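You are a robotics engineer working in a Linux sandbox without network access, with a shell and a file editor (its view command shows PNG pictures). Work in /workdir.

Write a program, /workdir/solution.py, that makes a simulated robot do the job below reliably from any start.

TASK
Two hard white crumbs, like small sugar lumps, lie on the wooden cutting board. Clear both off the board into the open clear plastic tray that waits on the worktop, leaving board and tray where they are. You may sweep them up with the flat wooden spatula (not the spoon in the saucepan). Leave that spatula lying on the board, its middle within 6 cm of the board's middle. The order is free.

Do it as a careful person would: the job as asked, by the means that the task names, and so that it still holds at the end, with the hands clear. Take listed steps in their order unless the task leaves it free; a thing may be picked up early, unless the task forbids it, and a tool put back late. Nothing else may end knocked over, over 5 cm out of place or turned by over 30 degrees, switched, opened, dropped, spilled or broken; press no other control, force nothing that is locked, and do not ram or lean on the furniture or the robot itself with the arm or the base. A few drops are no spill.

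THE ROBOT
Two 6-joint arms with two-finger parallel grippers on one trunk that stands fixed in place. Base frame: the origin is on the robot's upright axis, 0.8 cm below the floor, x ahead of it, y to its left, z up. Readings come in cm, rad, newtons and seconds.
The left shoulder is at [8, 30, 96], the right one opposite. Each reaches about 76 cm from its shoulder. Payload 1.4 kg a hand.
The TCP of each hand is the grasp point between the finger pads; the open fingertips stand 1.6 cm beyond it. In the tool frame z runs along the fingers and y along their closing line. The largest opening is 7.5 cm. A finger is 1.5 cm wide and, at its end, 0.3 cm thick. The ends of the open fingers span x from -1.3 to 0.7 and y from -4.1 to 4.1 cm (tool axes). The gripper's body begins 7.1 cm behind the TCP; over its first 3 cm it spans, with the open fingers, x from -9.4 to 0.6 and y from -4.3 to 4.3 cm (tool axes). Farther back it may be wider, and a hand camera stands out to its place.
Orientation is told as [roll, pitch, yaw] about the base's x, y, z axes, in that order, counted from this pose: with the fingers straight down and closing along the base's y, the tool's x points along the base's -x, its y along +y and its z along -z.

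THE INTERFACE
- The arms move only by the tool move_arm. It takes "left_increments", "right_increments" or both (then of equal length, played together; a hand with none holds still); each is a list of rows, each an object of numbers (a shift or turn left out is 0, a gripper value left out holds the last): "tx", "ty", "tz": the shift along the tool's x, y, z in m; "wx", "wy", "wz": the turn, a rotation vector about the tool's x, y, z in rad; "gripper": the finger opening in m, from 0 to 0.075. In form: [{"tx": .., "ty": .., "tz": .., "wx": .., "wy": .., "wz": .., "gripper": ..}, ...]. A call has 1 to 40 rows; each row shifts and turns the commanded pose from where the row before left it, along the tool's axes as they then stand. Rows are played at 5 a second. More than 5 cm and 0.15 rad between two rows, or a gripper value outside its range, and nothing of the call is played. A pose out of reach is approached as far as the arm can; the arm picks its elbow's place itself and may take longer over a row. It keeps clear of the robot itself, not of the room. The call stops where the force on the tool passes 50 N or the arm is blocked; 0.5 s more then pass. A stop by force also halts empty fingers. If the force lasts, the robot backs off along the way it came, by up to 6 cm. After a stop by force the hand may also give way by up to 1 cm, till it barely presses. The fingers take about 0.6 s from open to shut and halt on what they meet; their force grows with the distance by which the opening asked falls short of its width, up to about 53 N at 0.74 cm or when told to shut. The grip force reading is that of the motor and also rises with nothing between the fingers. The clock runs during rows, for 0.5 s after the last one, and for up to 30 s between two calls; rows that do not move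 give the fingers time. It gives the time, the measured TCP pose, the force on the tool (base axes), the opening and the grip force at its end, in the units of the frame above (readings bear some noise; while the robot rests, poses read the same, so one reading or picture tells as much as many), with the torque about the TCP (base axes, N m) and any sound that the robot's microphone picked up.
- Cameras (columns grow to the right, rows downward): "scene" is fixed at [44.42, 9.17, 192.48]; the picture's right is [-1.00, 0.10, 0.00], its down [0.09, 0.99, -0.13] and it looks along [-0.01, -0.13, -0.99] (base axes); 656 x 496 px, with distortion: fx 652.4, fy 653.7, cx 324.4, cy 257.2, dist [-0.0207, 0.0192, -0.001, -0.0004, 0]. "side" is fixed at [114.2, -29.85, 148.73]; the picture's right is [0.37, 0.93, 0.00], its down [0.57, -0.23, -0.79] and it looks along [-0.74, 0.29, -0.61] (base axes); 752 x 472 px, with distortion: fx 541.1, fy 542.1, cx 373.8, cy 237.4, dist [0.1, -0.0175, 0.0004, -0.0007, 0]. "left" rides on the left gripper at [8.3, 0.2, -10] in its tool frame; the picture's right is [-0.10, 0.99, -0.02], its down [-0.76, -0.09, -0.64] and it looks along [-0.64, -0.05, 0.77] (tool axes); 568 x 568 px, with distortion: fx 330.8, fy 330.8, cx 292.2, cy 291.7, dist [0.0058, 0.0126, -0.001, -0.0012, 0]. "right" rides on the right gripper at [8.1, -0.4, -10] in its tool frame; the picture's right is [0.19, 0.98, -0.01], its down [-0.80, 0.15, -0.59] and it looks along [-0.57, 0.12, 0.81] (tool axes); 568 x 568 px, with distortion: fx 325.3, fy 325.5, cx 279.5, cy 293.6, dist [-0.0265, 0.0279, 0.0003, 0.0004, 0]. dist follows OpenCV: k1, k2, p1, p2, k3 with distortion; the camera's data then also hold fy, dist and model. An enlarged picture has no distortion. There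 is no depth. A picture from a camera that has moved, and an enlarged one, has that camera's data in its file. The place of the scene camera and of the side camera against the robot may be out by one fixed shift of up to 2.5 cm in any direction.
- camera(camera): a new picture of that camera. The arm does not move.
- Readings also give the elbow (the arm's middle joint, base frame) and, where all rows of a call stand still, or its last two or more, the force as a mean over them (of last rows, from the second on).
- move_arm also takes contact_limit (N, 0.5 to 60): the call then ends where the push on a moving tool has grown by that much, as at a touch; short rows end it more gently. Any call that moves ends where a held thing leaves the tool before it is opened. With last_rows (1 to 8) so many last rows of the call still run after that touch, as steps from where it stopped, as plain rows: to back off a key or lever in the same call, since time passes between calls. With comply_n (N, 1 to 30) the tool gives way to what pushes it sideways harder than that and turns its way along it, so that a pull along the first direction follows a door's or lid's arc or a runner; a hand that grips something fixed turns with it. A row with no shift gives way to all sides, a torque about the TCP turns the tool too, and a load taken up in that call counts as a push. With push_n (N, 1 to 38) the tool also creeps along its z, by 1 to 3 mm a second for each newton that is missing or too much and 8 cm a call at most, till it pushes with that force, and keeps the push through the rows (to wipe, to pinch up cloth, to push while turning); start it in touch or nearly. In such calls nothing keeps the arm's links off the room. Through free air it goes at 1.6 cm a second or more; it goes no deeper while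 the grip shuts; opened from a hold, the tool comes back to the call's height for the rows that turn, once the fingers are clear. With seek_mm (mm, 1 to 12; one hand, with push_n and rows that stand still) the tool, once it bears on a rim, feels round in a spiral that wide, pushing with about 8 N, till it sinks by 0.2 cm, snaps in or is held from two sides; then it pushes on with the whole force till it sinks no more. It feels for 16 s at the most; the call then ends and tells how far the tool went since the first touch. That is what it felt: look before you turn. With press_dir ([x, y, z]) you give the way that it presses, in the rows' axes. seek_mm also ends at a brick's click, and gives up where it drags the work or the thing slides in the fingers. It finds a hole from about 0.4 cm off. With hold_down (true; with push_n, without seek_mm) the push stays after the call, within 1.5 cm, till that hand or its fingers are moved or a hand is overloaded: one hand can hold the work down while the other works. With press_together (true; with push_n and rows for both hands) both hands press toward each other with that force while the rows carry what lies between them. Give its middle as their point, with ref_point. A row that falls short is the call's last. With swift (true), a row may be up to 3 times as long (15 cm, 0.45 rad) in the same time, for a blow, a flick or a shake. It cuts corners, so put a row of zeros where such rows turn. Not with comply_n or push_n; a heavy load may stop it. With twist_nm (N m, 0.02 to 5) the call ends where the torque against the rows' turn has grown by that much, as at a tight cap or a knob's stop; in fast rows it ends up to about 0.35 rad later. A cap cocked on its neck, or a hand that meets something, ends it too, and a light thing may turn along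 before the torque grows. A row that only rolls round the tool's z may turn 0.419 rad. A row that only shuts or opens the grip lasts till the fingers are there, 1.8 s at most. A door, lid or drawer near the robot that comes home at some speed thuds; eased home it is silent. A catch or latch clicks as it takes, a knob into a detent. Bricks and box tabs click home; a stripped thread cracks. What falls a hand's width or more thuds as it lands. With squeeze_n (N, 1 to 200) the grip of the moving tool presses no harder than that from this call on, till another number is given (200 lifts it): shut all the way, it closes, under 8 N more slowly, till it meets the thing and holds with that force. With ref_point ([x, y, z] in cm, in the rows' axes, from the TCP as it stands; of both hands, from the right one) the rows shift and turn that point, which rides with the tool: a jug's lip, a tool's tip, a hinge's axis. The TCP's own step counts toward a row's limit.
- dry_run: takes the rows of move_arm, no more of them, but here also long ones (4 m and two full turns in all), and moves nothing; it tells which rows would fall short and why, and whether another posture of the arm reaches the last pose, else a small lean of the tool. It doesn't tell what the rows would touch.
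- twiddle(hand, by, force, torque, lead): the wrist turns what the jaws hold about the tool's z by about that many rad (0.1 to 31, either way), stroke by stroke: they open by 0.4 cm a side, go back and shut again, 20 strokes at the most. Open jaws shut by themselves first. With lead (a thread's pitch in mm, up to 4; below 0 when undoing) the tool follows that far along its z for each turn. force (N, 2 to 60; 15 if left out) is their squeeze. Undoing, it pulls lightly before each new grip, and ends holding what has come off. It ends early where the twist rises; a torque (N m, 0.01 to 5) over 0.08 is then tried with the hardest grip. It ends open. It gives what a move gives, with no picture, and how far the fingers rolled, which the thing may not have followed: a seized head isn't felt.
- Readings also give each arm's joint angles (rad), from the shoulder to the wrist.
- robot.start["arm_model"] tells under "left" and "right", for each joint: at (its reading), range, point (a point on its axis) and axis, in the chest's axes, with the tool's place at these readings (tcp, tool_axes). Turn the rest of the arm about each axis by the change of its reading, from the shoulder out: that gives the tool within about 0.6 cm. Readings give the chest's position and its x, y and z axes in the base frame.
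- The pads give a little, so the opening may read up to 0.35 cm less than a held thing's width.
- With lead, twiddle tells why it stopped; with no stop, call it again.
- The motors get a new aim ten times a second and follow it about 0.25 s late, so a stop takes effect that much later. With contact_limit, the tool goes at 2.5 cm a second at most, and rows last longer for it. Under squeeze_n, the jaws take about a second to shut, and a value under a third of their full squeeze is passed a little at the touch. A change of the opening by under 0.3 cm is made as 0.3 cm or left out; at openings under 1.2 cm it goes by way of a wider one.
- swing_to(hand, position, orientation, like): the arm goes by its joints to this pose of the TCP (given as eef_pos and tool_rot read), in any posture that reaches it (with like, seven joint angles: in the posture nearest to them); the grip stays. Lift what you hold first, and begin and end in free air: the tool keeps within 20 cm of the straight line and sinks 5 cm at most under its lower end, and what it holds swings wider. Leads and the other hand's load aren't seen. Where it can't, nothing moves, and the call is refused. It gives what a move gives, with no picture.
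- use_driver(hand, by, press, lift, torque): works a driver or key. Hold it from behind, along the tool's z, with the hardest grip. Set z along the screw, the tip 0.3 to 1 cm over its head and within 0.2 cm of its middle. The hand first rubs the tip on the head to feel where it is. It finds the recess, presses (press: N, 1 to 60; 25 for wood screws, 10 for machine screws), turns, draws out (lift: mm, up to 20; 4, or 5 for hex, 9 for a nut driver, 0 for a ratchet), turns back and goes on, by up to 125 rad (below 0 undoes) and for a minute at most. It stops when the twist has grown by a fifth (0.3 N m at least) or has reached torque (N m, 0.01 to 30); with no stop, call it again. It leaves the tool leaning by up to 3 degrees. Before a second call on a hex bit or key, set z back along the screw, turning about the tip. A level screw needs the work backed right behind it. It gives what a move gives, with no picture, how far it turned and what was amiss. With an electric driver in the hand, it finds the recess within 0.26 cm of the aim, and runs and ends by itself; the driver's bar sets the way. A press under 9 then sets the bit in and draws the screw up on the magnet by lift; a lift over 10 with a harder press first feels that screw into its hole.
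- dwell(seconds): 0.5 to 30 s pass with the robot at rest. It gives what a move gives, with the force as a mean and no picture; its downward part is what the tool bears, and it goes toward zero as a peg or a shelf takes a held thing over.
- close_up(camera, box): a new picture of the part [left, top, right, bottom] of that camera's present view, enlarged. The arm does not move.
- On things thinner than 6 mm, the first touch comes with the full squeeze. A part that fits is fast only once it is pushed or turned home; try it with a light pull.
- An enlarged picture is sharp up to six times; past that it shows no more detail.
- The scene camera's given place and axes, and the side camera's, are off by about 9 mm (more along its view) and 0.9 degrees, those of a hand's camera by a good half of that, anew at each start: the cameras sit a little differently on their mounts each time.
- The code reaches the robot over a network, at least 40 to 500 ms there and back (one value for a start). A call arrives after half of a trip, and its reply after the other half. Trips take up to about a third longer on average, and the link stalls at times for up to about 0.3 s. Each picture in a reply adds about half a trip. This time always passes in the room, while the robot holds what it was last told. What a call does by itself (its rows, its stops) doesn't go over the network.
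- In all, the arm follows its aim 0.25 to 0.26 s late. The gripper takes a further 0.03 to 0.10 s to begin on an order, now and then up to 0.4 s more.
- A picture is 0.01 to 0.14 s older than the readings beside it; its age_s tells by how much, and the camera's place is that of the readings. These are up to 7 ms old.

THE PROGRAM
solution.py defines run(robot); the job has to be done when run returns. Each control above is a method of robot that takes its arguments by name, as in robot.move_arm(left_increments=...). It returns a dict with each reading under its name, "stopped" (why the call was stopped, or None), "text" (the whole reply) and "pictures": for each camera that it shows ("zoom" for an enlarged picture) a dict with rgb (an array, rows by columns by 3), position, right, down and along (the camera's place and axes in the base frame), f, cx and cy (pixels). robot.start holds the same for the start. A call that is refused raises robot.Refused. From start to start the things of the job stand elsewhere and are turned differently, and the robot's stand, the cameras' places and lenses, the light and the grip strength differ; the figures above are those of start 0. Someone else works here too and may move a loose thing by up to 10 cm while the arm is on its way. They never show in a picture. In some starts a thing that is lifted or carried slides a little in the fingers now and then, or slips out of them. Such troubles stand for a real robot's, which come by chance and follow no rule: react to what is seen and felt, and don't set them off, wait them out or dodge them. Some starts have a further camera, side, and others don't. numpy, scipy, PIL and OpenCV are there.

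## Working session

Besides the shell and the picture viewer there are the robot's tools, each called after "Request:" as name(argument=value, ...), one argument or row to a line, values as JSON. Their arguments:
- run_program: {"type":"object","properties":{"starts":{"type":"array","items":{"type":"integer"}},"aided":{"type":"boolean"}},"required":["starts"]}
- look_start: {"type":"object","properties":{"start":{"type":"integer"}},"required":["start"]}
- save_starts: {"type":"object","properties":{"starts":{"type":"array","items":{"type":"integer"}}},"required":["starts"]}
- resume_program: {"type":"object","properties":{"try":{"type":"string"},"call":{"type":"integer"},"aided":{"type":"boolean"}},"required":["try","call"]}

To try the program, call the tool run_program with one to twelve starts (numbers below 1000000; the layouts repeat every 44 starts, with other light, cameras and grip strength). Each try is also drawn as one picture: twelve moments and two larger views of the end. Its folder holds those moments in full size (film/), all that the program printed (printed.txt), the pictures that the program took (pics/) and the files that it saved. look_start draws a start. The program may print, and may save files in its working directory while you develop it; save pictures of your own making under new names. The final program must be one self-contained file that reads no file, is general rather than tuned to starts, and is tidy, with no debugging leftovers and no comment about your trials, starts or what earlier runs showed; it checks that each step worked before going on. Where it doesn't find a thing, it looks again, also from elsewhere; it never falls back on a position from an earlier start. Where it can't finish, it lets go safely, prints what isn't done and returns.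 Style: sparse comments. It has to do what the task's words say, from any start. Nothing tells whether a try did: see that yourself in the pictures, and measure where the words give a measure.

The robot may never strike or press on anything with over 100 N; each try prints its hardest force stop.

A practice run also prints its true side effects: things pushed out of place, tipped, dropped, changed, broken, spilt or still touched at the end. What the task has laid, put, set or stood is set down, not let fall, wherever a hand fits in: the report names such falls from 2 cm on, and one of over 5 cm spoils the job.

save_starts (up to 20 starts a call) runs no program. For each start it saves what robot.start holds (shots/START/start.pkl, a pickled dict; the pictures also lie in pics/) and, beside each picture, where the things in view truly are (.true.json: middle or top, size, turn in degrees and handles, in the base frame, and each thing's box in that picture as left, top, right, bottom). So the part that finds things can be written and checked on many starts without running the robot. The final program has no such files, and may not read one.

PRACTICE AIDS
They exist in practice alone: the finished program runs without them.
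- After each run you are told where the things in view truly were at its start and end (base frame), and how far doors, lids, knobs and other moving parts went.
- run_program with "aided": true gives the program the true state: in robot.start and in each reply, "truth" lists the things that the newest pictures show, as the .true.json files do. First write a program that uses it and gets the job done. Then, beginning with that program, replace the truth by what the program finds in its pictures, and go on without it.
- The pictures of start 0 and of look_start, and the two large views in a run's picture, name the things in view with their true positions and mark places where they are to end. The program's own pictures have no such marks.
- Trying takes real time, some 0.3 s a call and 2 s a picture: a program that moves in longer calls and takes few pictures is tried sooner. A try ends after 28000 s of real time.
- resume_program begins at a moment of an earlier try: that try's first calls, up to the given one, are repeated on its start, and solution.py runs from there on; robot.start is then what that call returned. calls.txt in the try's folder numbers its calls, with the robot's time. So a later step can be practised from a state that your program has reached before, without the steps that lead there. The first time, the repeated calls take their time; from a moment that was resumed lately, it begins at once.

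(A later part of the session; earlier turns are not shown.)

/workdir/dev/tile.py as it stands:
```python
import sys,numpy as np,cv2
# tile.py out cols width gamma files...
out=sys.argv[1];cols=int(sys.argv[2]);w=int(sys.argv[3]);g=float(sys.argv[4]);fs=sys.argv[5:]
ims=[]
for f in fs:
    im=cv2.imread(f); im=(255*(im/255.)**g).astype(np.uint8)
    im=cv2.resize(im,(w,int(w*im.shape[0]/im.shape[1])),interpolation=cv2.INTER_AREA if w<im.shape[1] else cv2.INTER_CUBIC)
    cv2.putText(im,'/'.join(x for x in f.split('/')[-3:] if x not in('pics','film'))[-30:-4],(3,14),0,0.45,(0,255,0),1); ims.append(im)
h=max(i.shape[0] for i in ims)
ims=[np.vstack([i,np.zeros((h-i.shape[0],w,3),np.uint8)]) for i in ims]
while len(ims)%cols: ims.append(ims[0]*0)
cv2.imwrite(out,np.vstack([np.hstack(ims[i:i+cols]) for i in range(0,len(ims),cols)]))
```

View /workdir/dev/v.png

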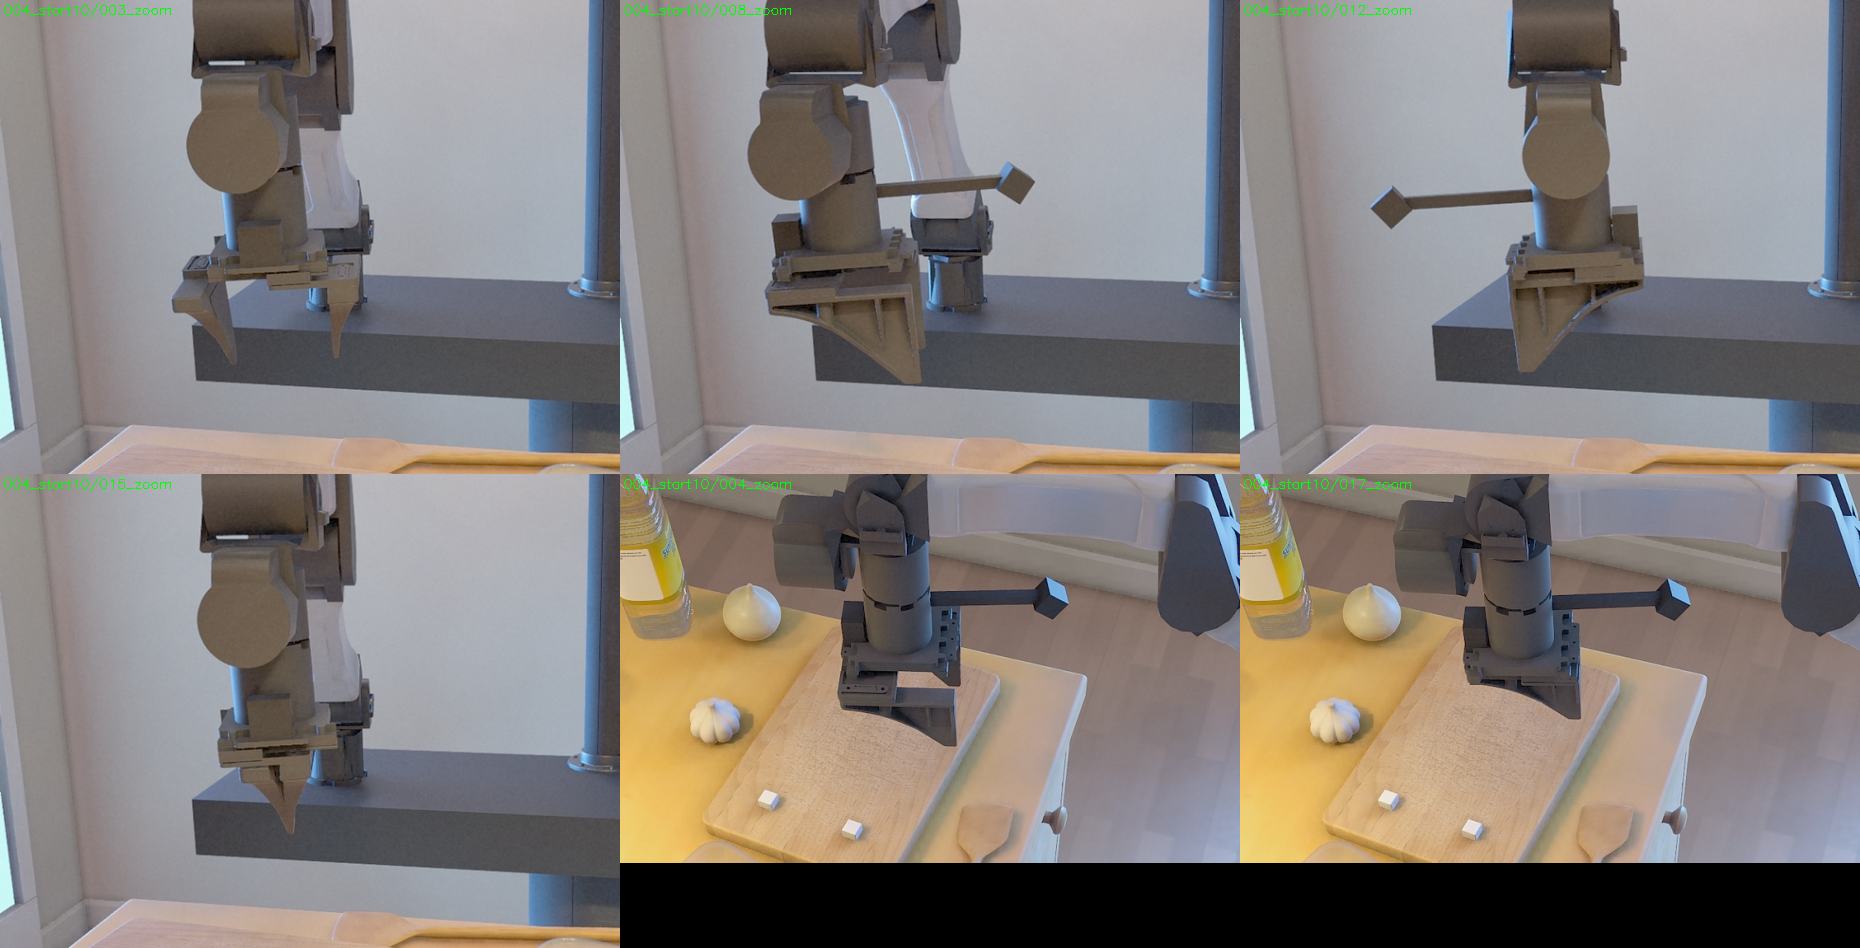

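```bash
cd /workdir; cat > dev/kin.py <<'E'
import numpy as np, cv2, pickle, time
from scipy.spatial.transform import Rotation as Rot
def turn(axis,a):
    a=np.asarray(a,float); c,s=np.cos(a),np.sin(a); R=np.zeros(a.shape+(3,3))
    i,j=(axis+1)%3,(axis+2)%3
    R[...,axis,axis]=1; R[...,i,i]=c; R[...,j,j]=c; R[...,j,i]=s; R[...,i,j]=-s
    return R
def rx(a): return turn(0,a)
def ry(a): return turn(1,a)
def rz(a): return turn(2,a)
DOWN=np.diag([-1.,1,-1])
def rot_of(rpy): return rz(rpy[2])@ry(rpy[1])@rx(rpy[0])@DOWN
BASE={'left':np.array([6.,30,96]),'right':np.array([6.,-30,96])}
UP,FORE,BEND=26.4,np.hypot(6,24.5),np.arctan2(6,24.5)
HAND=np.array([4.39,0,16.65])
LO=np.array([-2.58,-1.535,0.035,-1.535,-1.535,-2.059]);HI=np.array([2.58,2.059,3.05,1.535,1.535,2.059])
def fk(side,q):
    q=np.asarray(q,float); R1=rz(q[...,0]); p=BASE[side]+R1@[2.,0,0]
    p=p+R1@ry(q[...,1])@[0,0,UP]
    p=p+R1@ry(q[...,1]+q[...,2])@[-6,0,24.5]
    R=R1@ry(q[...,1]+q[...,2]+q[...,3]); p=p+R@[0,0,7.39]
    R=R@rx(q[...,4])@rz(q[...,5])
    return p+R@HAND,R
def ik(side,p,R):
    w=p-R@HAND-BASE[side]
    a1=np.arctan2(w[...,1],w[...,0]); M=rz(-a1)@R
    a5=np.arcsin(np.clip(-M[...,1,2],-1,1)); a6=np.arctan2(M[...,1,0],M[...,1,1])
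    b=np.arctan2(M[...,0,2],M[...,2,2])%(2*np.pi)
    h=np.hypot(w[...,0],w[...,1])-2-7.39*np.sin(b); v=w[...,2]-7.39*np.cos(b)
    d=np.hypot(h,v); e=np.arccos(np.clip((d*d-UP**2-FORE**2)/(2*UP*FORE),-1,1))
    a2=np.arctan2(h,v)-np.arctan2(FORE*np.sin(e),UP+FORE*np.cos(e)); a3=e+BEND
    q=np.stack([a1,a2,a3,b-a2-a3,a5,a6],-1)
    return q,UP+FORE-d,np.minimum(q-LO,HI-q).min(-1)
def joints(side,r):
    q=r[side+'_joint angles']; s=1 if side=='right' else -1
    return np.array([s*q[0],q[1],q[3],q[4],s*(q[5]-np.pi/2),s*q[6]])
def tool(az,tilt,roll=0.): return rz(az)@ry(np.pi-np.asarray(tilt))@rz(roll)
class Arm:
    def __init__(s,robot,side):
        s.robot,s.side=robot,side; s.r=robot.start; s.sync()
    def sync(s):
        s.p=np.array(s.r[s.side+'_eef_pos']);s.R=rot_of(s.r[s.side+'_tool_rot'])
    def play(s,ps,Rs,grip=None,quiet=False,**k):
        rows=[]
        for p,R in zip(ps,Rs):
            t=s.R.T@(p-s.p)/100; w=Rot.from_matrix(s.R.T@R).as_rotvec()
            row=dict(zip(['tx','ty','tz','wx','wy','wz'],map(float,[*t,*w])))
            if grip is not None: row['gripper']=grip/100
            rows.append(row); s.p,s.R=p,R
        for i in range(0,len(rows),40):
            s.r=r=s.robot.move_arm(**{s.side+'_increments':rows[i:i+40]},**k)
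        if not quiet:
            q,sl,_=ik(s.side,s.p,s.R)
            print('%.1f'%r['time_s'],s.side,'cmd',s.p.round(1),'slack %.1f'%sl,'dp',(r[s.side+'_eef_pos']-s.p).round(2),'dq',np.degrees(joints(s.side,r)-q).round(1),'F',r[s.side+'_force'],'M',r[s.side+'_moment'],'gap',r[s.side+'_finger_gap'],r['stopped'] or '')
        return r
    def line(s,p,R=None,step=3.,astep=.13,hold=0,**k):
        p=np.array(p,float); R=s.R if R is None else R
        rv=Rot.from_matrix(s.R.T@R).as_rotvec()
        n=max(1,int(np.ceil(max(np.linalg.norm(p-s.p)/step,np.linalg.norm(rv)/astep))))
        t=np.minimum(1,np.arange(1,n+1+hold)/n)[:,None]
        return s.play(s.p+t*(p-s.p),s.R@Rot.from_rotvec(t*rv).as_matrix(),**k)
    def swing(s,p,R,hold=0,**k):
        q0=ik(s.side,s.p,s.R)[0]; q1,sl,m=ik(s.side,np.array(p,float),R)
        assert sl>0 and m>0,(sl,m,q1)
        for n in range(1,200):
            ps,Rs=fk(s.side,q0+np.minimum(1,np.arange(n+1+hold)/n)[:,None]*(q1-q0))
            if np.linalg.norm(np.diff(ps,axis=0),axis=1).max()<4.5 and Rot.from_matrix(Rs[:-1].transpose(0,2,1)@Rs[1:]).magnitude().max()<.14: break
        return s.play(ps[1:],Rs[1:],**k)
def truth(r):
    t=r['truth']; t=t['things'] if isinstance(t,dict) else t
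    return lambda n:[a for a in t if a['name']==n]
CAMP=np.array([8.2,0,-10.])
def view_pose(side,target,dist,ztop,seed=0,off=0.35,w_el=20.):
    rng=np.random.default_rng(seed); N=60000
    az=np.arctan2(*(target-BASE[side])[1::-1])
    el=rng.uniform(0,1.1,N); a=az+rng.uniform(-1.6,1.6,N); d=dist*rng.uniform(.8,1.25,N)
    L=tool(a,el,rng.uniform(-2.6,2.6,N)); R=L@ry(off)
    c=target-L[:,:,2]*d[:,None]; p=c-R@CAMP
    q,sl,m=ik(side,p,R)
    ok=(sl>1)&(m>.1)&(p[:,2]>ztop+12)
    cost=w_el*el+np.abs(d-dist)+2*np.abs(q[:,5])+3*np.abs(q[:,4])+1e3*~ok
    i=cost.argmin(); return p[i],R[i],(cost[i].round(1),np.degrees(el[i]).round(),d[i].round(),np.degrees(q[i]).round(),c[i].round())
E
python3 - <<'E'
import sys; sys.path.insert(0,'/workdir/dev')
from kin import *
q=np.array([.3,.5,1.2,.7,.4,-1.]); print(ik('left',*fk('left',q)))
for side,t in [('right',[58,-12,85]),('right',[70,-5,98]),('left',[75,20,98]),('left',[42,0,85])]:
  for d in [30,40]:
    p,R,i=view_pose(side,np.array(t,float),d,t[2]); print(side,t,p.round(),i)
E
cat dev/kin.py > solution.py; cat >> solution.py <<'E'
def run(robot):
    T=truth(robot.start); log=[]
    b=np.array(T('board')[0]['top']); a=Arm(robot,'right')
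    def snap(box=None):
        r=robot.camera(camera='right') if box is None else robot.close_up(camera='right',box=box)
        log.append(r); pickle.dump((robot.start,log),open('log.pkl','wb'))
    a.line(a.p+[-3,0,14],grip=0)
    for i in range(2): a.line(a.p)
    t=b+[0,5,0]
    p,R,i=view_pose('right',t,40,b[2]); a.swing(p,R,hold=2); snap()
    p,R,i=view_pose('right',t,40,b[2],w_el=3); a.swing(p,R,hold=2); snap()
    q=ik('right',p,R)[0]
    for j in [0,3,4,5]:
      for sg in [1,-1]:
        q1=q.copy(); q1[j]+=sg*.09; a.swing(*fk('right',q1),quiet=True); a.swing(p,R,hold=2); snap()
    c=np.array(min((c['centre'] for c in T('sugar cube')),key=lambda c:c[0])); az=np.arctan2(c[1]+30,c[0]-6)
    a.swing(c+[-4,-2,12],tool(az,.7),grip=7.5,hold=2); snap()
    a.line(c+[0,0,5],hold=2); snap()
    for sl in [2,1,.5,.25,.1,.02]:
        p=a.p.copy()
        while ik('right',p,a.R)[1]>sl: p+=.02*np.array([np.cos(az),np.sin(az),0])
        a.line(p,hold=2)
    snap()
E
```

```text
(array([ 0.3,  0.5,  1.2,  0.7,  0.4, -1. ]), np.float64(5.82851667290101), np.float64(0.8350000000000004))
right [58, -12, 85] [ 53.  -9. 102.] (np.float64(7.1), np.float64(6.0), np.float64(30.0), array([  35.,   43.,   44.,   81.,   22., -112.]), array([ 55., -12., 115.]))
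right [58, -12, 85] [ 50. -18. 111.] (np.float64(10.9), np.float64(17.0), np.float64(40.0), array([  2.,  22.,  59.,  77., -23., 105.]), array([ 47., -15., 123.]))
right [70, -5, 98] [ 59.  -9. 112.] (np.float64(17.4), np.float64(37.0), np.float64(30.0), array([ 16.,  36.,  41.,  61.,  -7., 107.]), array([ 52.,  -4., 122.]))
right [70, -5, 98] [ 52. -10. 119.] (np.float64(18.2), np.float64(37.0), np.float64(40.0), array([  37.,   20.,   55.,   60.,   25., -111.]), array([ 48., -15., 130.]))
left [75, 20, 98] [ 63.  19. 112.] (np.float64(18.5), np.float64(40.0), np.float64(31.0), array([  -7.,   35.,   43.,   59.,   -1., -112.]), array([ 57.,  12., 121.]))
left [75, 20, 98] [ 57.  25. 119.] (np.float64(18.2), np.float64(37.0), np.float64(40.0), array([   7.,   23.,   51.,   62.,   25., -112.]), array([ 51.,  22., 130.]))
left [42, 0, 85] [ 38.  -1. 103.] (np.float64(5.4), np.float64(1.0), np.float64(30.0), array([-56.,  30.,  62.,  81., -18., 109.]), array([ 42.,   0., 115.]))
left [42, 0, 85] [ 36.   7. 112.] (np.float64(10.0), np.float64(16.0), np.float64(40.0), array([-24.,  10.,  70.,  82.,  18., -97.]), array([ 32.,   4., 123.]))
```

Request:
run_program(
  starts=[10,11,12],
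  aided=true,
)

```text
start 10: the program ran to its end; ended at 55 s after 42 calls; force stops 0; side effects: none; picture: runs/005_start10/film.png
truly, at the start (base frame, cm): sugar cube middle [63.9, -11.9, 85.8], turned -96.0 degrees; food box middle [60.4, 1.4, 86.0], turned 160.0 degrees; sugar cube middle [54.6, -10.9, 85.8], turned -96.0 degrees; wooden spatula middle [41.5, -5.4, 83.7], turned -84.0 degrees; board top [58.1, -21.6, 85.2], turned -96.0 degrees; small burner cap middle [55.4, 29.4, 85.4], turned -91.0 degrees; small burner crown middle [55.4, 29.4, 84.6], turned -91.0 degrees; wooden board middle [58.1, -21.6, 84.2], turned -96.0 degrees; front right ring knob middle [55.0, 16.2, 84.8], turned to 0.0 degrees (shut 0.0, open 160.0); wooden spoon middle [55.2, 47.1, 95.5], turned 51.0 degrees; front left ring knob middle [60.5, 16.1, 84.8], turned to 0.0 degrees (shut 0.0, open 160.0); black saucepan middle [56.2, 45.0, 94.0], turned -87.0 degrees; cloth drawer middle [57.2, -20.0, 70.6], slid to 0.0 (shut 0.0, open 35.4); narrow pan support middle [66.2, 30.3, 85.4], turned -91.0 degrees; utensil drawer middle [57.6, 14.6, 70.7], slid to 0.0 (shut 0.0, open 35.4); back left ring knob middle [65.8, 16.1, 84.8], turned to 0.0 degrees (shut 0.0, open 160.0)
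truly, at the end (base frame, cm): sugar cube middle [63.9, -11.9, 85.8], turned -96.0 degrees; food box middle [60.4, 1.4, 86.0], turned 160.0 degrees; sugar cube middle [54.6, -10.9, 85.8], turned -96.0 degrees; wooden spatula middle [41.5, -5.4, 83.7], turned -84.0 degrees; board top [58.1, -21.6, 85.2], turned -96.0 degrees; small burner cap middle [55.4, 29.4, 85.4], turned -91.0 degrees; small burner crown middle [55.4, 29.4, 84.6], turned -91.0 degrees; wooden board middle [58.1, -21.6, 84.2], turned -96.0 degrees; garlic bulb middle [73.9, -20.9, 85.6], turned -64.0 degrees; front right ring knob middle [55.0, 16.2, 84.8], turned to 0.0 degrees (shut 0.0, open 160.0); wooden spoon middle [55.2, 47.1, 95.5], turned 51.0 degrees; cloth drawer middle [57.2, -20.0, 70.6], slid to 0.0 (shut 0.0, open 35.4); back left ring knob middle [65.8, 16.1, 84.8], turned to 0.0 degrees (shut 0.0, open 160.0); front left ring knob middle [60.5, 16.1, 84.8], turned to 0.0 degrees (shut 0.0, open 160.0); back right ring knob middle [70.9, 16.0, 84.8], turned to 0.0 degrees (shut 0.0, open 160.0); black saucepan middle [56.2, 45.0, 94.0], turned -87.0 degrees
truly, parts that move: front right ring knob turns from 0 (shut) to 160 (open) degrees: 0 at the start, 0 to 0 on the way, 0 at the end; front left ring knob turns from 0 (shut) to 160 (open) degrees: 0 at the start, 0 to 0 on the way, 0 at the end; cloth drawer slides from 0 (shut) to 354 (open) mm: 0 at the start, 0 to 0 on the way, 0 at the end; utensil drawer slides from 0 (shut) to 354 (open) mm: 0 at the start, 0 to 0 on the way, 0 at the end; back left ring knob turns from 0 (shut) to 160 (open) degrees: 0 at the start, 0 to 0 on the way, 0 at the end; cutlery drawer slides from 0 (shut) to 354 (open) mm: 0 at the start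, 0 to 0 on the way, 0 at the end; back right ring knob turns from 0 (shut) to 160 (open) degrees: 0 at the start, 0 to 0 on the way, 0 at the end
5  0.2] F [2.6, -0.1, 1.3] M [0.03, 0.02, -0.03] gap 0.0 
16.4 right cmd [ 42.6 -19.9 108.1] slack 4.6 dp [ 0.04  0.2  -0.3 ] dq [ 0.2  0.4  0.1 -0.2 -0.2  0. ] F [1.7, 1.3, 1.3] M [-0.02, 0.03, -0.04] gap 0.0 
19.7 right cmd [ 42.6 -19.9 108.1] slack 4.6 dp [ 0.12  0.04 -0.31] dq [-0.1  0.4  0.2 -0.3 -0.2  0.2] F [3.0, 0.6, 1.9] M [0.0, 0.0, 0.0] gap 0.0 
22.9 right cmd [ 42.6 -19.9 108.1] slack 4.6 dp [-0.04 -0.01 -0.34] dq [-0.   0.1  0.6 -0.3 -0.1  0.2] F [2.9, 1.0, 2.2] M [0.01, 0.06, 0.0] gap 0.0 
26.1 right cmd [ 42.6 -19.9 108.1] slack 4.6 dp [ 0.15  0.02 -0.35] dq [-0.1 -0.   0.9 -1.   0.   0.2] F [4.4, 0.9, 3.2] M [0.04, 0.0, 0.0] gap 0.0 
29.5 right cmd [ 42.6 -19.9 108.1] slack 4.6 dp [ 0.03 -0.13 -0.25] dq [-0.1 -0.   0.6 -0.4  0.1 -0.1] F [-3.4, -1.5, -2.9] M [-0.02, -0.03, -0.03] gap 0.0 
32.7 right cmd [ 42.6 -19.9 108.1] slack 4.6 dp [ 0.04  0.02 -0.2 ] dq [-0.1 -0.   0.5 -0.4 -0.3 -0.1] F [0.8, 1.0, 1.7] M [0.0, 0.03, 0.02] gap 0.0 
35.9 right cmd [ 42.6 -19.9 108.1] slack 4.6 dp [-0.03  0.06 -0.18] dq [-0.  -0.   0.5 -0.3 -0.3  0.2] F [0.3, -0.9, -0.8] M [0.04, 0.02, -0.01] gap 0.0 
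39.2 right cmd [ 42.6 -19.9 108.1] slack 4.6 dp [-0.01 -0.03 -0.26] dq [-0.  -0.   0.6 -0.3 -0.1 -0.4] F [2.7, 0.4, 1.6] M [-0.01, 0.03, 0.04] gap 0.0 
41.9 right cmd [ 50.6 -12.9  97.8] slack 10.9 dp [ 0.15 -0.21  0.58] dq [-0.3 -0.5 -0.3  0.2  0.1  0.3] F [0.3, -0.1, 1.2] M [-0.02, 0.05, -0.03] gap 7.49 
44.4 right cmd [ 54.6 -10.9  90.8] slack 10.3 dp [-0.32 -0.44  0.06] dq [-0.4 -0.7  0.7  0.5 -0.3 -0.1] F [-4.7, -2.1, -1.3] M [-0.08, 0.01, 0.0] gap 7.49 
47.0 right cmd [62.9 -7.7 90.8] slack 2.0 dp [ 0.17 -0.13  0.63] dq [-0.3 -0.9  0.8 -0.9 -0.2 -0.1] F [-8.8, -4.6, -0.9] M [0.03, -0.09, 0.02] gap 7.49 
48.5 right cmd [63.9 -7.3 90.8] slack 1.0 dp [ 0.12 -0.17  0.55] dq [-0.3 -1.2  1.5 -1.2 -0.3 -0.1] F [-8.0, -3.2, -2.4] M [0.04, -0.08, -0.02] gap 7.49 
49.9 right cmd [64.4 -7.1 90.8] slack 0.5 dp [ 0.13 -0.14  0.47] dq [-0.3 -1.   1.1 -0.9 -0.2 -0.1] F [-11.1, -4.9, -2.6] M [0.0, -0.08, 0.0] gap 7.49 
51.4 right cmd [64.6 -7.  90.8] slack 0.2 dp [ 0.18 -0.15  0.7 ] dq [-0.3 -1.6  2.  -1.5 -0.2 -0.1] F [-6.3, -2.8, -0.5] M [0.01, -0.13, 0.02] gap 7.49 
52.9 right cmd [64.7 -6.9 90.8] slack 0.1 dp [ 0.15 -0.3   0.64] dq [-0.4 -2.7  4.3 -2.6 -0.2 -0.1] F [-5.4, -3.4, -0.2] M [0.04, -0.08, -0.01] gap 7.49 
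54.4 right cmd [64.8 -6.9 90.8] slack 0.0 dp [ 0.26 -0.41  0.64] dq [-0.4 -3.   4.9 -2.9 -0.2 -0.2] F [-3.2, -2.5, -1.0] M [0.0, -0.07, 0.0] gap 7.49

start 11: the program ran to its end; ended at 58 s after 42 calls; force stops 0; side effects: none; picture: runs/005_start11/film.png
truly, at the start (base frame, cm): sugar cube middle [59.7, -16.7, 86.4], turned -91.0 degrees; food box middle [53.8, -3.4, 86.5], turned -28.0 degrees; sugar cube middle [50.4, -16.6, 86.4], turned -91.0 degrees; wooden spatula middle [35.5, -15.9, 84.2], turned -87.0 degrees; board top [54.9, -27.0, 85.8], turned -91.0 degrees; wooden board middle [54.9, -27.0, 84.7], turned -91.0 degrees; small burner cap middle [49.4, 24.9, 86.0], turned -93.0 degrees; small burner crown middle [49.4, 24.9, 85.2], turned -93.0 degrees; cloth drawer middle [49.3, -24.9, 71.0], slid to 0.0 (shut 0.0, open 35.6); front right ring knob middle [48.5, 11.6, 85.4], turned to 0.0 degrees (shut 0.0, open 160.0); front left ring knob middle [54.0, 11.3, 85.4], turned to 0.0 degrees (shut 0.0, open 160.0); black saucepan middle [50.8, 40.5, 94.6], turned -89.0 degrees; narrow pan support middle [60.3, 25.4, 85.9], turned -93.0 degrees; utensil drawer middle [51.1, 10.0, 71.1], slid to 0.0 (shut 0.0, open 35.6); back left ring knob middle [59.3, 11.1, 85.4], turned to 0.0 degrees (shut 0.0, open 160.0); garlic bulb middle [72.2, -32.8, 86.1], turned 5.0 degrees
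truly, at the end (base frame, cm): sugar cube middle [59.7, -16.7, 86.4], turned -91.0 degrees; food box middle [53.8, -3.4, 86.5], turned -28.0 degrees; sugar cube middle [50.4, -16.6, 86.4], turned -91.0 degrees; wooden spatula middle [35.5, -15.9, 84.2], turned -87.0 degrees; board top [54.9, -27.0, 85.8], turned -91.0 degrees; dial middle [79.7, -24.1, 88.2], turned to 0.0 degrees (shut 0.0, open 355.0); kitchen timer middle [79.7, -24.1, 85.3], turned -125.0 degrees; wooden board middle [54.9, -27.0, 84.7], turned -91.0 degrees; small burner cap middle [49.4, 24.9, 86.0], turned -93.0 degrees; small burner crown middle [49.4, 24.9, 85.2], turned -93.0 degrees; garlic bulb middle [72.2, -32.8, 86.1], turned 5.0 degrees; front right ring knob middle [48.5, 11.6, 85.4], turned to 0.0 degrees (shut 0.0, open 160.0); back right ring knob middle [64.5, 10.8, 85.4], turned to 0.0 degrees (shut 0.0, open 160.0); back left ring knob middle [59.3, 11.1, 85.4], turned to 0.0 degrees (shut 0.0, open 160.0); green gas lighter middle [87.9, -1.7, 84.7], turned -76.0 degrees; lighter button middle [86.6, 3.7, 85.9], slid to -0.0 (shut 0.0, open 0.4)
truly, parts that move: cloth drawer slides from 0 (shut) to 356 (open) mm: 0 at the start, 0 to 0 on the way, 0 at the end; front right ring knob turns from 0 (shut) to 160 (open) degrees: 0 at the start, 0 to 0 on the way, 0 at the end; front left ring knob turns from 0 (shut) to 160 (open) degrees: 0 at the start, 0 to 0 on the way, 0 at the end; utensil drawer slides from 0 (shut) to 356 (open) mm: 0 at the start, 0 to 0 on the way, 0 at the end; back left ring knob turns from 0 (shut) to 160 (open) degrees: 0 at the start, 0 to 0 on the way, 0 at the end; cutlery drawer slides from 0 (shut) to 356 (open) mm: 0 at the start, 0 to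 0 on the way, 0 at the end; back right ring knob turns from 0 (shut) to 160 (open) degrees: 0 at the start, 0 to 0 on the way, 0 at the end; dial turns from 0 (shut) to 355 (open) degrees: 0 at the start, 0 to 0 on the way, 0 at the end
0.4] F [3.6, 0.4, 3.3] M [0.03, 0.05, 0.01] gap 0.0 
17.4 right cmd [ 39.1 -23.9 108.7] slack 6.7 dp [-0.01  0.18 -0.21] dq [ 0.4  0.4 -0.1  0.2  0.1  0.1] F [1.5, 1.7, 0.8] M [0.03, 0.01, 0.0] gap 0.0 
20.8 right cmd [ 39.1 -23.9 108.7] slack 6.7 dp [ 0.03 -0.01 -0.22] dq [-0.   0.5 -0.1  0.2  0.1  0.2] F [-1.2, -0.8, -2.3] M [-0.01, -0.01, 0.01] gap 0.0 
24.2 right cmd [ 39.1 -23.9 108.7] slack 6.7 dp [-0.05 -0.05 -0.26] dq [-0.   0.4 -0.1  0.3  0.1  0.2] F [0.0, -1.1, -0.6] M [-0.04, 0.02, -0.01] gap 0.0 
27.7 right cmd [ 39.1 -23.9 108.7] slack 6.7 dp [ 0.3   0.   -0.09] dq [-0.   0.4 -0.2 -0.3  0.2  0.2] F [1.2, -0.4, -0.4] M [0.0, -0.01, 0.0] gap 0.0 
31.0 right cmd [ 39.1 -23.9 108.7] slack 6.7 dp [ 0.11 -0.09 -0.16] dq [-0.   0.3  0.1 -0.1  0.2  0. ] F [3.8, 0.7, 2.4] M [-0.05, 0.02, 0.02] gap 0.0 
34.4 right cmd [ 39.1 -23.9 108.7] slack 6.7 dp [ 0.06  0.13 -0.17] dq [ 0.1  0.3  0.1 -0.1 -0.3  0.1] F [2.1, 0.4, 0.4] M [0.05, 0.01, 0.03] gap 0.0 
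37.8 right cmd [ 39.1 -23.9 108.7] slack 6.7 dp [-0.03  0.08 -0.27] dq [ 0.1  0.2  0.4 -0.1 -0.1  0.3] F [1.2, -0.4, 0.5] M [0.01, 0.04, -0.04] gap 0.0 
41.1 right cmd [ 39.1 -23.9 108.7] slack 6.7 dp [ 0.01  0.   -0.28] dq [ 0.1  0.2  0.4 -0.1  0.1 -0.2] F [0.6, -1.1, 0.3] M [-0.02, -0.01, 0.02] gap 0.0 
44.0 right cmd [ 46.4 -18.6  98.4] slack 15.1 dp [ 0.06 -0.21 -0.09] dq [-0.1  0.5 -0.6  0.7  0.4  0.4] F [3.2, 0.3, 1.4] M [-0.01, 0.02, -0.06] gap 7.5 
46.5 right cmd [ 50.4 -16.6  91.4] slack 15.3 dp [-0.16 -0.11  0.28] dq [-0.1 -0.5 -0.1  0.7 -0.2 -0.1] F [-2.5, -1.9, 0.6] M [0.01, 0.07, 0.05] gap 7.5 
49.6 right cmd [ 64.3 -12.4  91.4] slack 2.0 dp [ 0.1  -0.06  0.53] dq [-0.1 -0.5 -0.1 -0.  -0.2 -0.1] F [-14.5, -5.0, -3.0] M [0.03, -0.05, 0.07] gap 7.5 
51.2 right cmd [ 65.3 -12.1  91.4] slack 1.0 dp [ 0.07 -0.08  0.57] dq [-0.1 -0.6  0.1 -0.1 -0.2 -0.1] F [-8.5, -3.2, -2.0] M [0.04, -0.08, 0.07] gap 7.5 
52.7 right cmd [ 65.8 -11.9  91.4] slack 0.5 dp [ 0.02 -0.12  0.48] dq [-0.1 -1.   1.  -0.5 -0.2 -0.1] F [-9.0, -3.2, -1.7] M [0.01, -0.08, 0.04] gap 7.5 
54.2 right cmd [ 66.1 -11.9  91.4] slack 0.2 dp [0.06 0.09 0.64] dq [-0.  -0.4 -0.5  0.2 -0.1 -0.2] F [-5.6, -1.6, 0.6] M [-0.01, -0.05, 0.03] gap 7.5 
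55.8 right cmd [ 66.2 -11.8  91.4] slack 0.1 dp [0.02 0.18 0.52] dq [ 0.1 -0.3 -0.3  0.1 -0.1 -0.2] F [-5.5, -2.0, -0.3] M [0.0, -0.07, 0.04] gap 7.5 
57.4 right cmd [ 66.3 -11.8  91.4] slack 0.0 dp [0.01 0.16 0.59] dq [ 0.1 -1.6  2.3 -1.4 -0.1 -0.2] F [0.1, 0.6, 0.6] M [0.0, 0.01, 0.03] gap 7.5

start 12: the program ran to its end; ended at 52 s after 42 calls; force stops 0; side effects: none; picture: runs/005_start12/film.png
truly, at the start (base frame, cm): sugar cube middle [68.1, -19.1, 87.1], turned -107.0 degrees; food box middle [59.0, -1.5, 87.3], turned 149.0 degrees; sugar cube middle [59.2, -16.3, 87.1], turned -107.0 degrees; wooden spatula middle [33.4, -17.2, 85.0], turned 79.0 degrees; board top [60.6, -27.5, 86.6], turned -107.0 degrees; small burner cap middle [47.3, 24.0, 86.8], turned -93.0 degrees; small burner crown middle [47.3, 24.0, 86.0], turned -93.0 degrees; wooden board middle [60.6, -27.5, 85.5], turned -107.0 degrees; front right ring knob middle [46.3, 10.8, 86.2], turned to 0.0 degrees (shut 0.0, open 160.0); front left ring knob middle [51.8, 10.5, 86.2], turned to 0.0 degrees (shut 0.0, open 160.0); narrow pan support middle [58.1, 24.5, 86.7], turned -93.0 degrees; black saucepan middle [48.7, 39.5, 95.4], turned -89.0 degrees; utensil drawer middle [48.9, 9.1, 72.0], slid to 0.0 (shut 0.0, open 35.4); large burner crown middle [48.6, 47.8, 86.0], turned -93.0 degrees; back left ring knob middle [57.1, 10.2, 86.2], turned to 0.0 degrees (shut 0.0, open 160.0); cutlery drawer middle [50.5, 41.9, 72.0], slid to 0.0 (shut 0.0, open 35.4)
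truly, at the end (base frame, cm): sugar cube middle [68.1, -19.1, 87.1], turned -107.0 degrees; food box middle [59.0, -1.5, 87.3], turned 149.0 degrees; sugar cube middle [59.2, -16.3, 87.1], turned -107.0 degrees; wooden spatula middle [33.4, -17.2, 85.0], turned 79.0 degrees; board top [60.6, -27.5, 86.6], turned -107.0 degrees; wooden board middle [60.6, -27.5, 85.5], turned -107.0 degrees; small burner cap middle [47.3, 24.0, 86.8], turned -93.0 degrees; small burner crown middle [47.3, 24.0, 86.0], turned -93.0 degrees; front right ring knob middle [46.3, 10.8, 86.2], turned to 0.0 degrees (shut 0.0, open 160.0); garlic bulb middle [80.0, -32.4, 86.9], turned 17.0 degrees; back right ring knob middle [62.2, 10.0, 86.2], turned to 0.0 degrees (shut 0.0, open 160.0); front left ring knob middle [51.8, 10.5, 86.2], turned to 0.0 degrees (shut 0.0, open 160.0); back left ring knob middle [57.1, 10.2, 86.2], turned to 0.0 degrees (shut 0.0, open 160.0); dial middle [91.7, -26.8, 88.8], turned to 0.0 degrees (shut 0.0, open 355.0); kitchen timer middle [91.7, -26.8, 86.1], turned -71.0 degrees; narrow pan support middle [58.1, 24.5, 86.7], turned -93.0 degrees
truly, parts that move: front right ring knob turns from 0 (shut) to 160 (open) degrees: 0 at the start, 0 to 0 on the way, 0 at the end; front left ring knob turns from 0 (shut) to 160 (open) degrees: 0 at the start, 0 to 0 on the way, 0 at the end; utensil drawer slides from 0 (shut) to 354 (open) mm: 0 at the start, 0 to 0 on the way, 0 at the end; back left ring knob turns from 0 (shut) to 160 (open) degrees: 0 at the start, 0 to 0 on the way, 0 at the end; cutlery drawer slides from 0 (shut) to 354 (open) mm: 0 at the start, 0 to 0 on the way, 0 at the end; back right ring knob turns from 0 (shut) to 160 (open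) degrees: 0 at the start, 0 to 0 on the way, 0 at the end; dial turns from 0 (shut) to 355 (open) degrees: 0 at the start, 0 to 0 on the way, 0 at the end
-0.03, 0.02, 0.0] gap 0.0 
16.6 right cmd [ 44.5 -27.  109.3] slack 3.5 dp [-0.03  0.09 -0.69] dq [ 0.2 -0.5  2.3 -1.5  0.2 -0. ] F [-0.5, 1.1, -1.6] M [-0.05, -0.02, -0.02] gap 0.0 
19.7 right cmd [ 44.5 -27.  109.3] slack 3.5 dp [ 0.01  0.11 -0.6 ] dq [ 0.1 -0.5  2.2 -1.4  0.1  0.2] F [1.0, -0.2, 0.3] M [0.04, -0.04, 0.03] gap 0.0 
22.7 right cmd [ 44.5 -27.  109.3] slack 3.5 dp [-0.08  0.1  -0.61] dq [ 0.1 -0.7  2.3 -1.5  0.1  0.2] F [3.9, -0.8, 3.3] M [0.01, 0.07, 0.0] gap 0.0 
25.6 right cmd [ 44.5 -27.  109.3] slack 3.5 dp [-0.02  0.05 -0.61] dq [ 0.1 -0.6  2.3 -1.6  0.1  0.2] F [-4.8, -0.6, -6.4] M [0.01, -0.06, -0.03] gap 0.0 
28.5 right cmd [ 44.5 -27.  109.3] slack 3.5 dp [-0.02  0.02 -0.6 ] dq [ 0.1 -0.7  2.3 -1.6  0.2  0.2] F [0.9, -0.1, 0.0] M [-0.04, -0.01, 0.01] gap 0.0 
31.5 right cmd [ 44.5 -27.  109.3] slack 3.5 dp [-0.05  0.18 -0.55] dq [ 0.1 -0.7  2.3 -1.6 -0.3 -0. ] F [0.7, 0.7, 0.0] M [0.04, -0.01, 0.0] gap 0.0 
34.4 right cmd [ 44.5 -27.  109.3] slack 3.5 dp [-0.06  0.07 -0.49] dq [ 0.  -0.6  2.2 -1.4 -0.1  0.2] F [-1.1, 0.0, -0.4] M [0.03, 0.02, -0.04] gap 0.0 
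37.4 right cmd [ 44.5 -27.  109.3] slack 3.5 dp [ 0.03  0.02 -0.37] dq [ 0.  -0.6  1.9 -1.5 -0.1 -0.3] F [0.6, -0.1, 0.4] M [-0.06, -0.02, 0.02] gap 0.0 
40.0 right cmd [ 55.2 -18.3  99.1] slack 7.8 dp [-0.24  0.03  0.35] dq [-0.1 -1.   1.  -0.5 -0.6  0.3] F [-0.5, -0.3, 1.8] M [0.07, 0.06, 0.0] gap 7.48 
42.5 right cmd [ 59.2 -16.3  92.1] slack 7.3 dp [-0.5  -0.19 -0.07] dq [-0.1 -1.   1.8 -0.6 -0.3 -0.4] F [-5.7, -1.7, -1.5] M [0.01, 0.06, 0.05] gap 7.48 
44.6 right cmd [ 64.7 -14.9  92.1] slack 2.0 dp [-0.03 -0.06  0.31] dq [-0.1 -1.5  2.5 -2.  -0.3 -0.4] F [-6.9, -1.9, -0.8] M [0.02, -0.04, 0.06] gap 7.48 
46.1 right cmd [ 65.8 -14.6  92.1] slack 1.0 dp [ 0.05 -0.09  0.28] dq [-0.1 -1.4  2.4 -1.9 -0.3 -0.4] F [-7.6, -2.6, -1.8] M [0.05, -0.05, 0.02] gap 7.48 
47.5 right cmd [ 66.3 -14.5  92.1] slack 0.5 dp [ 0.12 -0.05  0.29] dq [-0.1 -1.4  2.5 -2.  -0.3 -0.4] F [-7.7, -1.4, -0.1] M [0.03, -0.04, 0.06] gap 7.48 
48.9 right cmd [ 66.5 -14.4  92.1] slack 0.2 dp [ 0.03 -0.09  0.3 ] dq [-0.1 -2.7  5.  -3.3 -0.3 -0.4] F [-6.2, -1.9, -1.5] M [0.03, -0.03, 0.04] gap 7.48 
50.4 right cmd [ 66.7 -14.4  92.1] slack 0.1 dp [ 0.07 -0.05  0.32] dq [-0.1 -3.3  6.4 -4.  -0.3 -0.4] F [-9.0, -2.5, -2.2] M [0.02, -0.06, 0.06] gap 7.48 
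51.7 right cmd [ 66.8 -14.3  92.1] slack 0.0 dp [ 0.09 -0.05  0.35] dq [-0.1 -4.5  8.7 -5.2 -0.3 -0.4] F [-4.3, -1.5, -0.1] M [0.03, -0.09, 0.05] gap 7.48
```

```bash
cd /workdir; P=runs/005_start10/pics; F=($(ls $P/*right.png)); python3 dev/tile.py dev/v.png 3 520 1 ${F[1]} ${F[2]} ${F[11]} ${F[12]} runs/005_start11/pics/$(basename ${F[1]}) runs/005_start12/pics/$(basename ${F[1]})
```

```text
(no output)
```

View /workdir/dev/v.png

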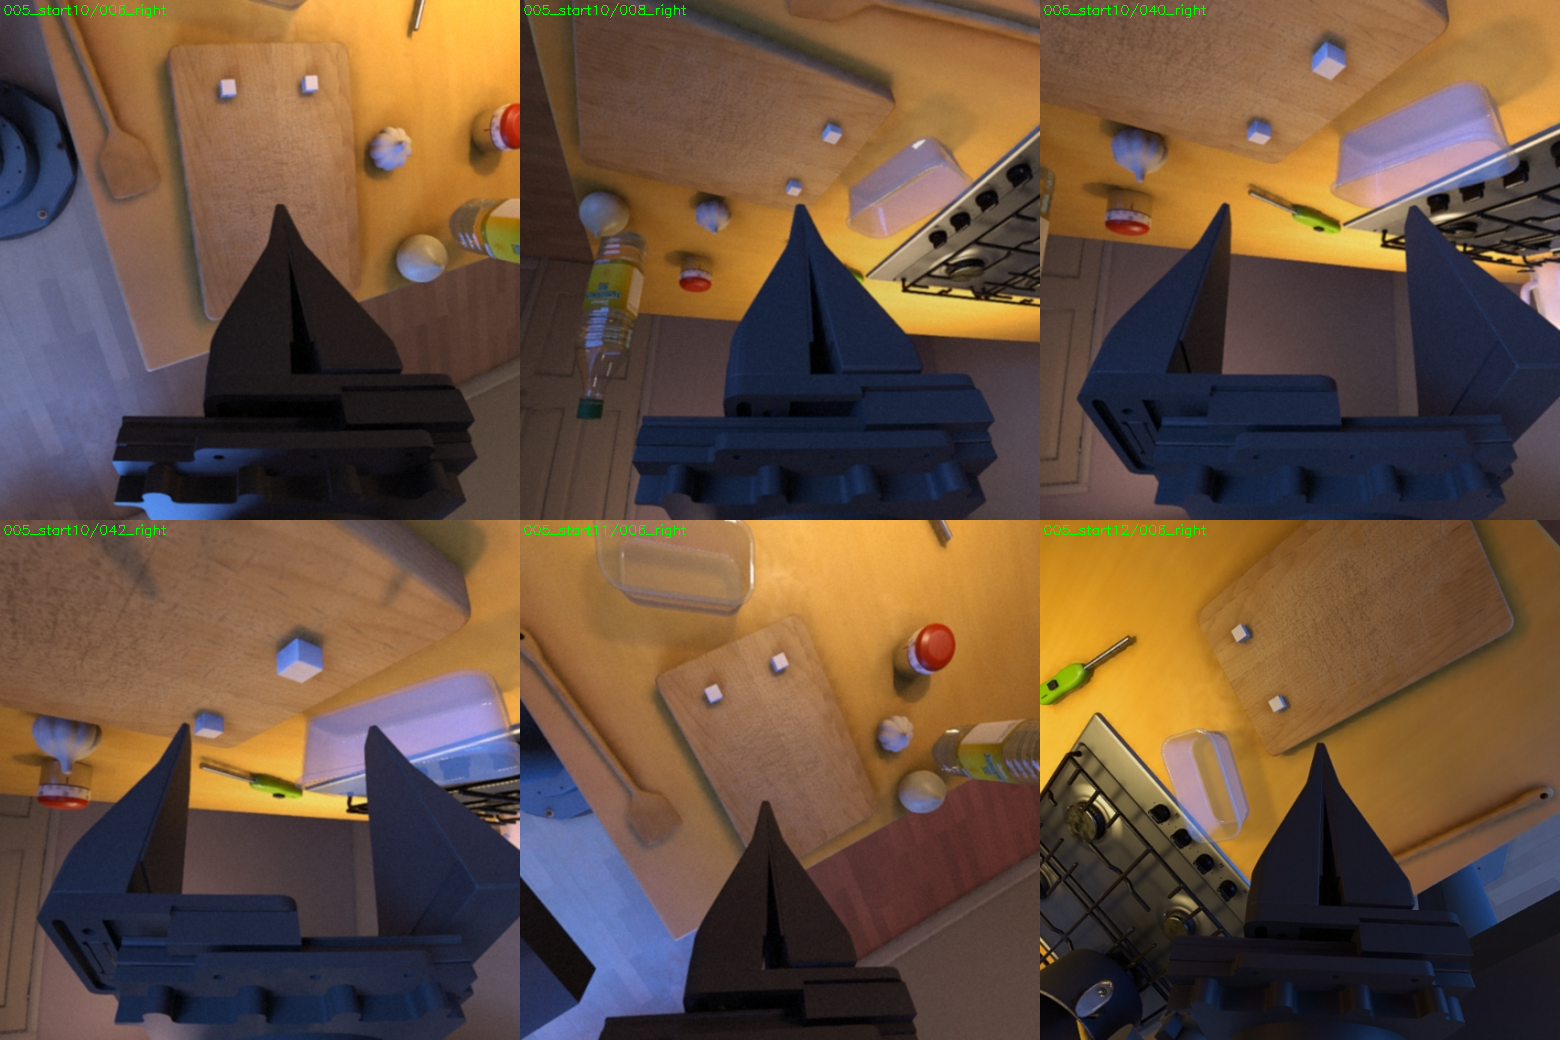

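```bash
cd /workdir; cat > dev/vis.py <<'E'
import sys; sys.path.insert(0,'/workdir/dev')
from kin import *
class Cam:
    def __init__(s,p):
        s.pos=np.array(p['position'],float); s.R=np.column_stack([p['right'],p['down'],p['along']])
        u,_,v=np.linalg.svd(s.R); s.R=u@v
        s.f=np.array([p['f'],p.get('fy',p['f'])]); s.c=np.array([p['cx'],p['cy']]); s.k=np.array(p.get('dist',np.zeros(5)),float); s.rgb=p['rgb']
    def project(s,P):
        q=(np.asarray(P,float)-s.pos)@s.R; z=np.maximum(q[...,2],1e-3); x,y=q[...,0]/z,q[...,1]/z
        r=np.minimum(x*x+y*y,3); k=s.k; g=1+k[0]*r+k[1]*r*r
        return np.stack([x*g+2*k[2]*x*y+k[3]*(r+2*x*x),y*g+k[2]*(r+2*y*y)+2*k[3]*x*y],-1)*s.f+s.c
    def ray(s,uv):
        K=np.array([[s.f[0],0,s.c[0]],[0,s.f[1],s.c[1]],[0,0,1]])
        n=cv2.undistortPoints(np.asarray(uv,float).reshape(-1,1,2),K,s.k).reshape(-1,2)
        return np.column_stack([n,np.ones(len(n))])@s.R.T
    def ortho(s,c,yaw,w,h,res):
        x,y=np.meshgrid(np.arange(-w/2,w/2,res),-np.arange(-h/2,h/2,res))
        P=np.stack([x,y,0*x],-1)@rz(yaw).T+c; uv=s.project(P).astype(np.float32)
        return cv2.remap(s.rgb,uv[...,0],uv[...,1],cv2.INTER_CUBIC)
def rect(c,size,yaw,z=None,n=10):
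    t=np.linspace(-1,1,n); o=np.ones(n)
    P=np.vstack([np.c_[t,-o],np.c_[o,t],np.c_[-t,o],np.c_[-o,-t]])*np.array(size[:2])/2
    P=np.c_[P,np.zeros(len(P))]@rz(np.radians(yaw)).T+c
    if z is not None: P[:,2]=z
    return P
def draw(im,cam,P,col=(0,255,0),closed=True):
    uv=np.clip(cam.project(P),-5000,5000); cv2.polylines(im,[np.round(uv*16).astype(np.int32)],closed,col,1,cv2.LINE_AA,4)
def overlay(cam,T):
    im=cam.rgb[:,:,::-1].copy()
    b=T('board')[0]; draw(im,cam,rect(b['top'],b['size'],b['yaw']))
    for n in ['sugar cube','food box','wooden spatula']:
        for c in T(n): draw(im,cam,rect(c['centre'],c['size'],c['yaw'],c['foot_top_z'][1]))
    return im
def tile(ims,cols,w=None):
    if w: ims=[cv2.resize(i,(w,int(w*i.shape[0]/i.shape[1])),interpolation=cv2.INTER_AREA) for i in ims]
    H=max(i.shape[0] for i in ims);W=max(i.shape[1] for i in ims)
    ims=[cv2.copyMakeBorder(i,0,H-i.shape[0],0,W-i.shape[1],0) for i in ims]
    while len(ims)%cols: ims.append(ims[0]*0)
    return np.vstack([np.hstack(ims[i:i+cols]) for i in range(0,len(ims),cols)])
E
python3 - <<'E'
import sys; sys.path.insert(0,'/workdir/dev')
from vis import *
ims=[]
for n in [10,11,12]:
    s,log=pickle.load(open(f'/workdir/runs/005_start{n}/log.pkl','rb')); T=truth(s)
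    for k in [0,1,11]: ims.append(overlay(Cam(log[k]['pictures']['right']),T)[:400])
cv2.imwrite('/workdir/dev/v.png',tile(ims,3,500))
E
```

```text
(no output)
```

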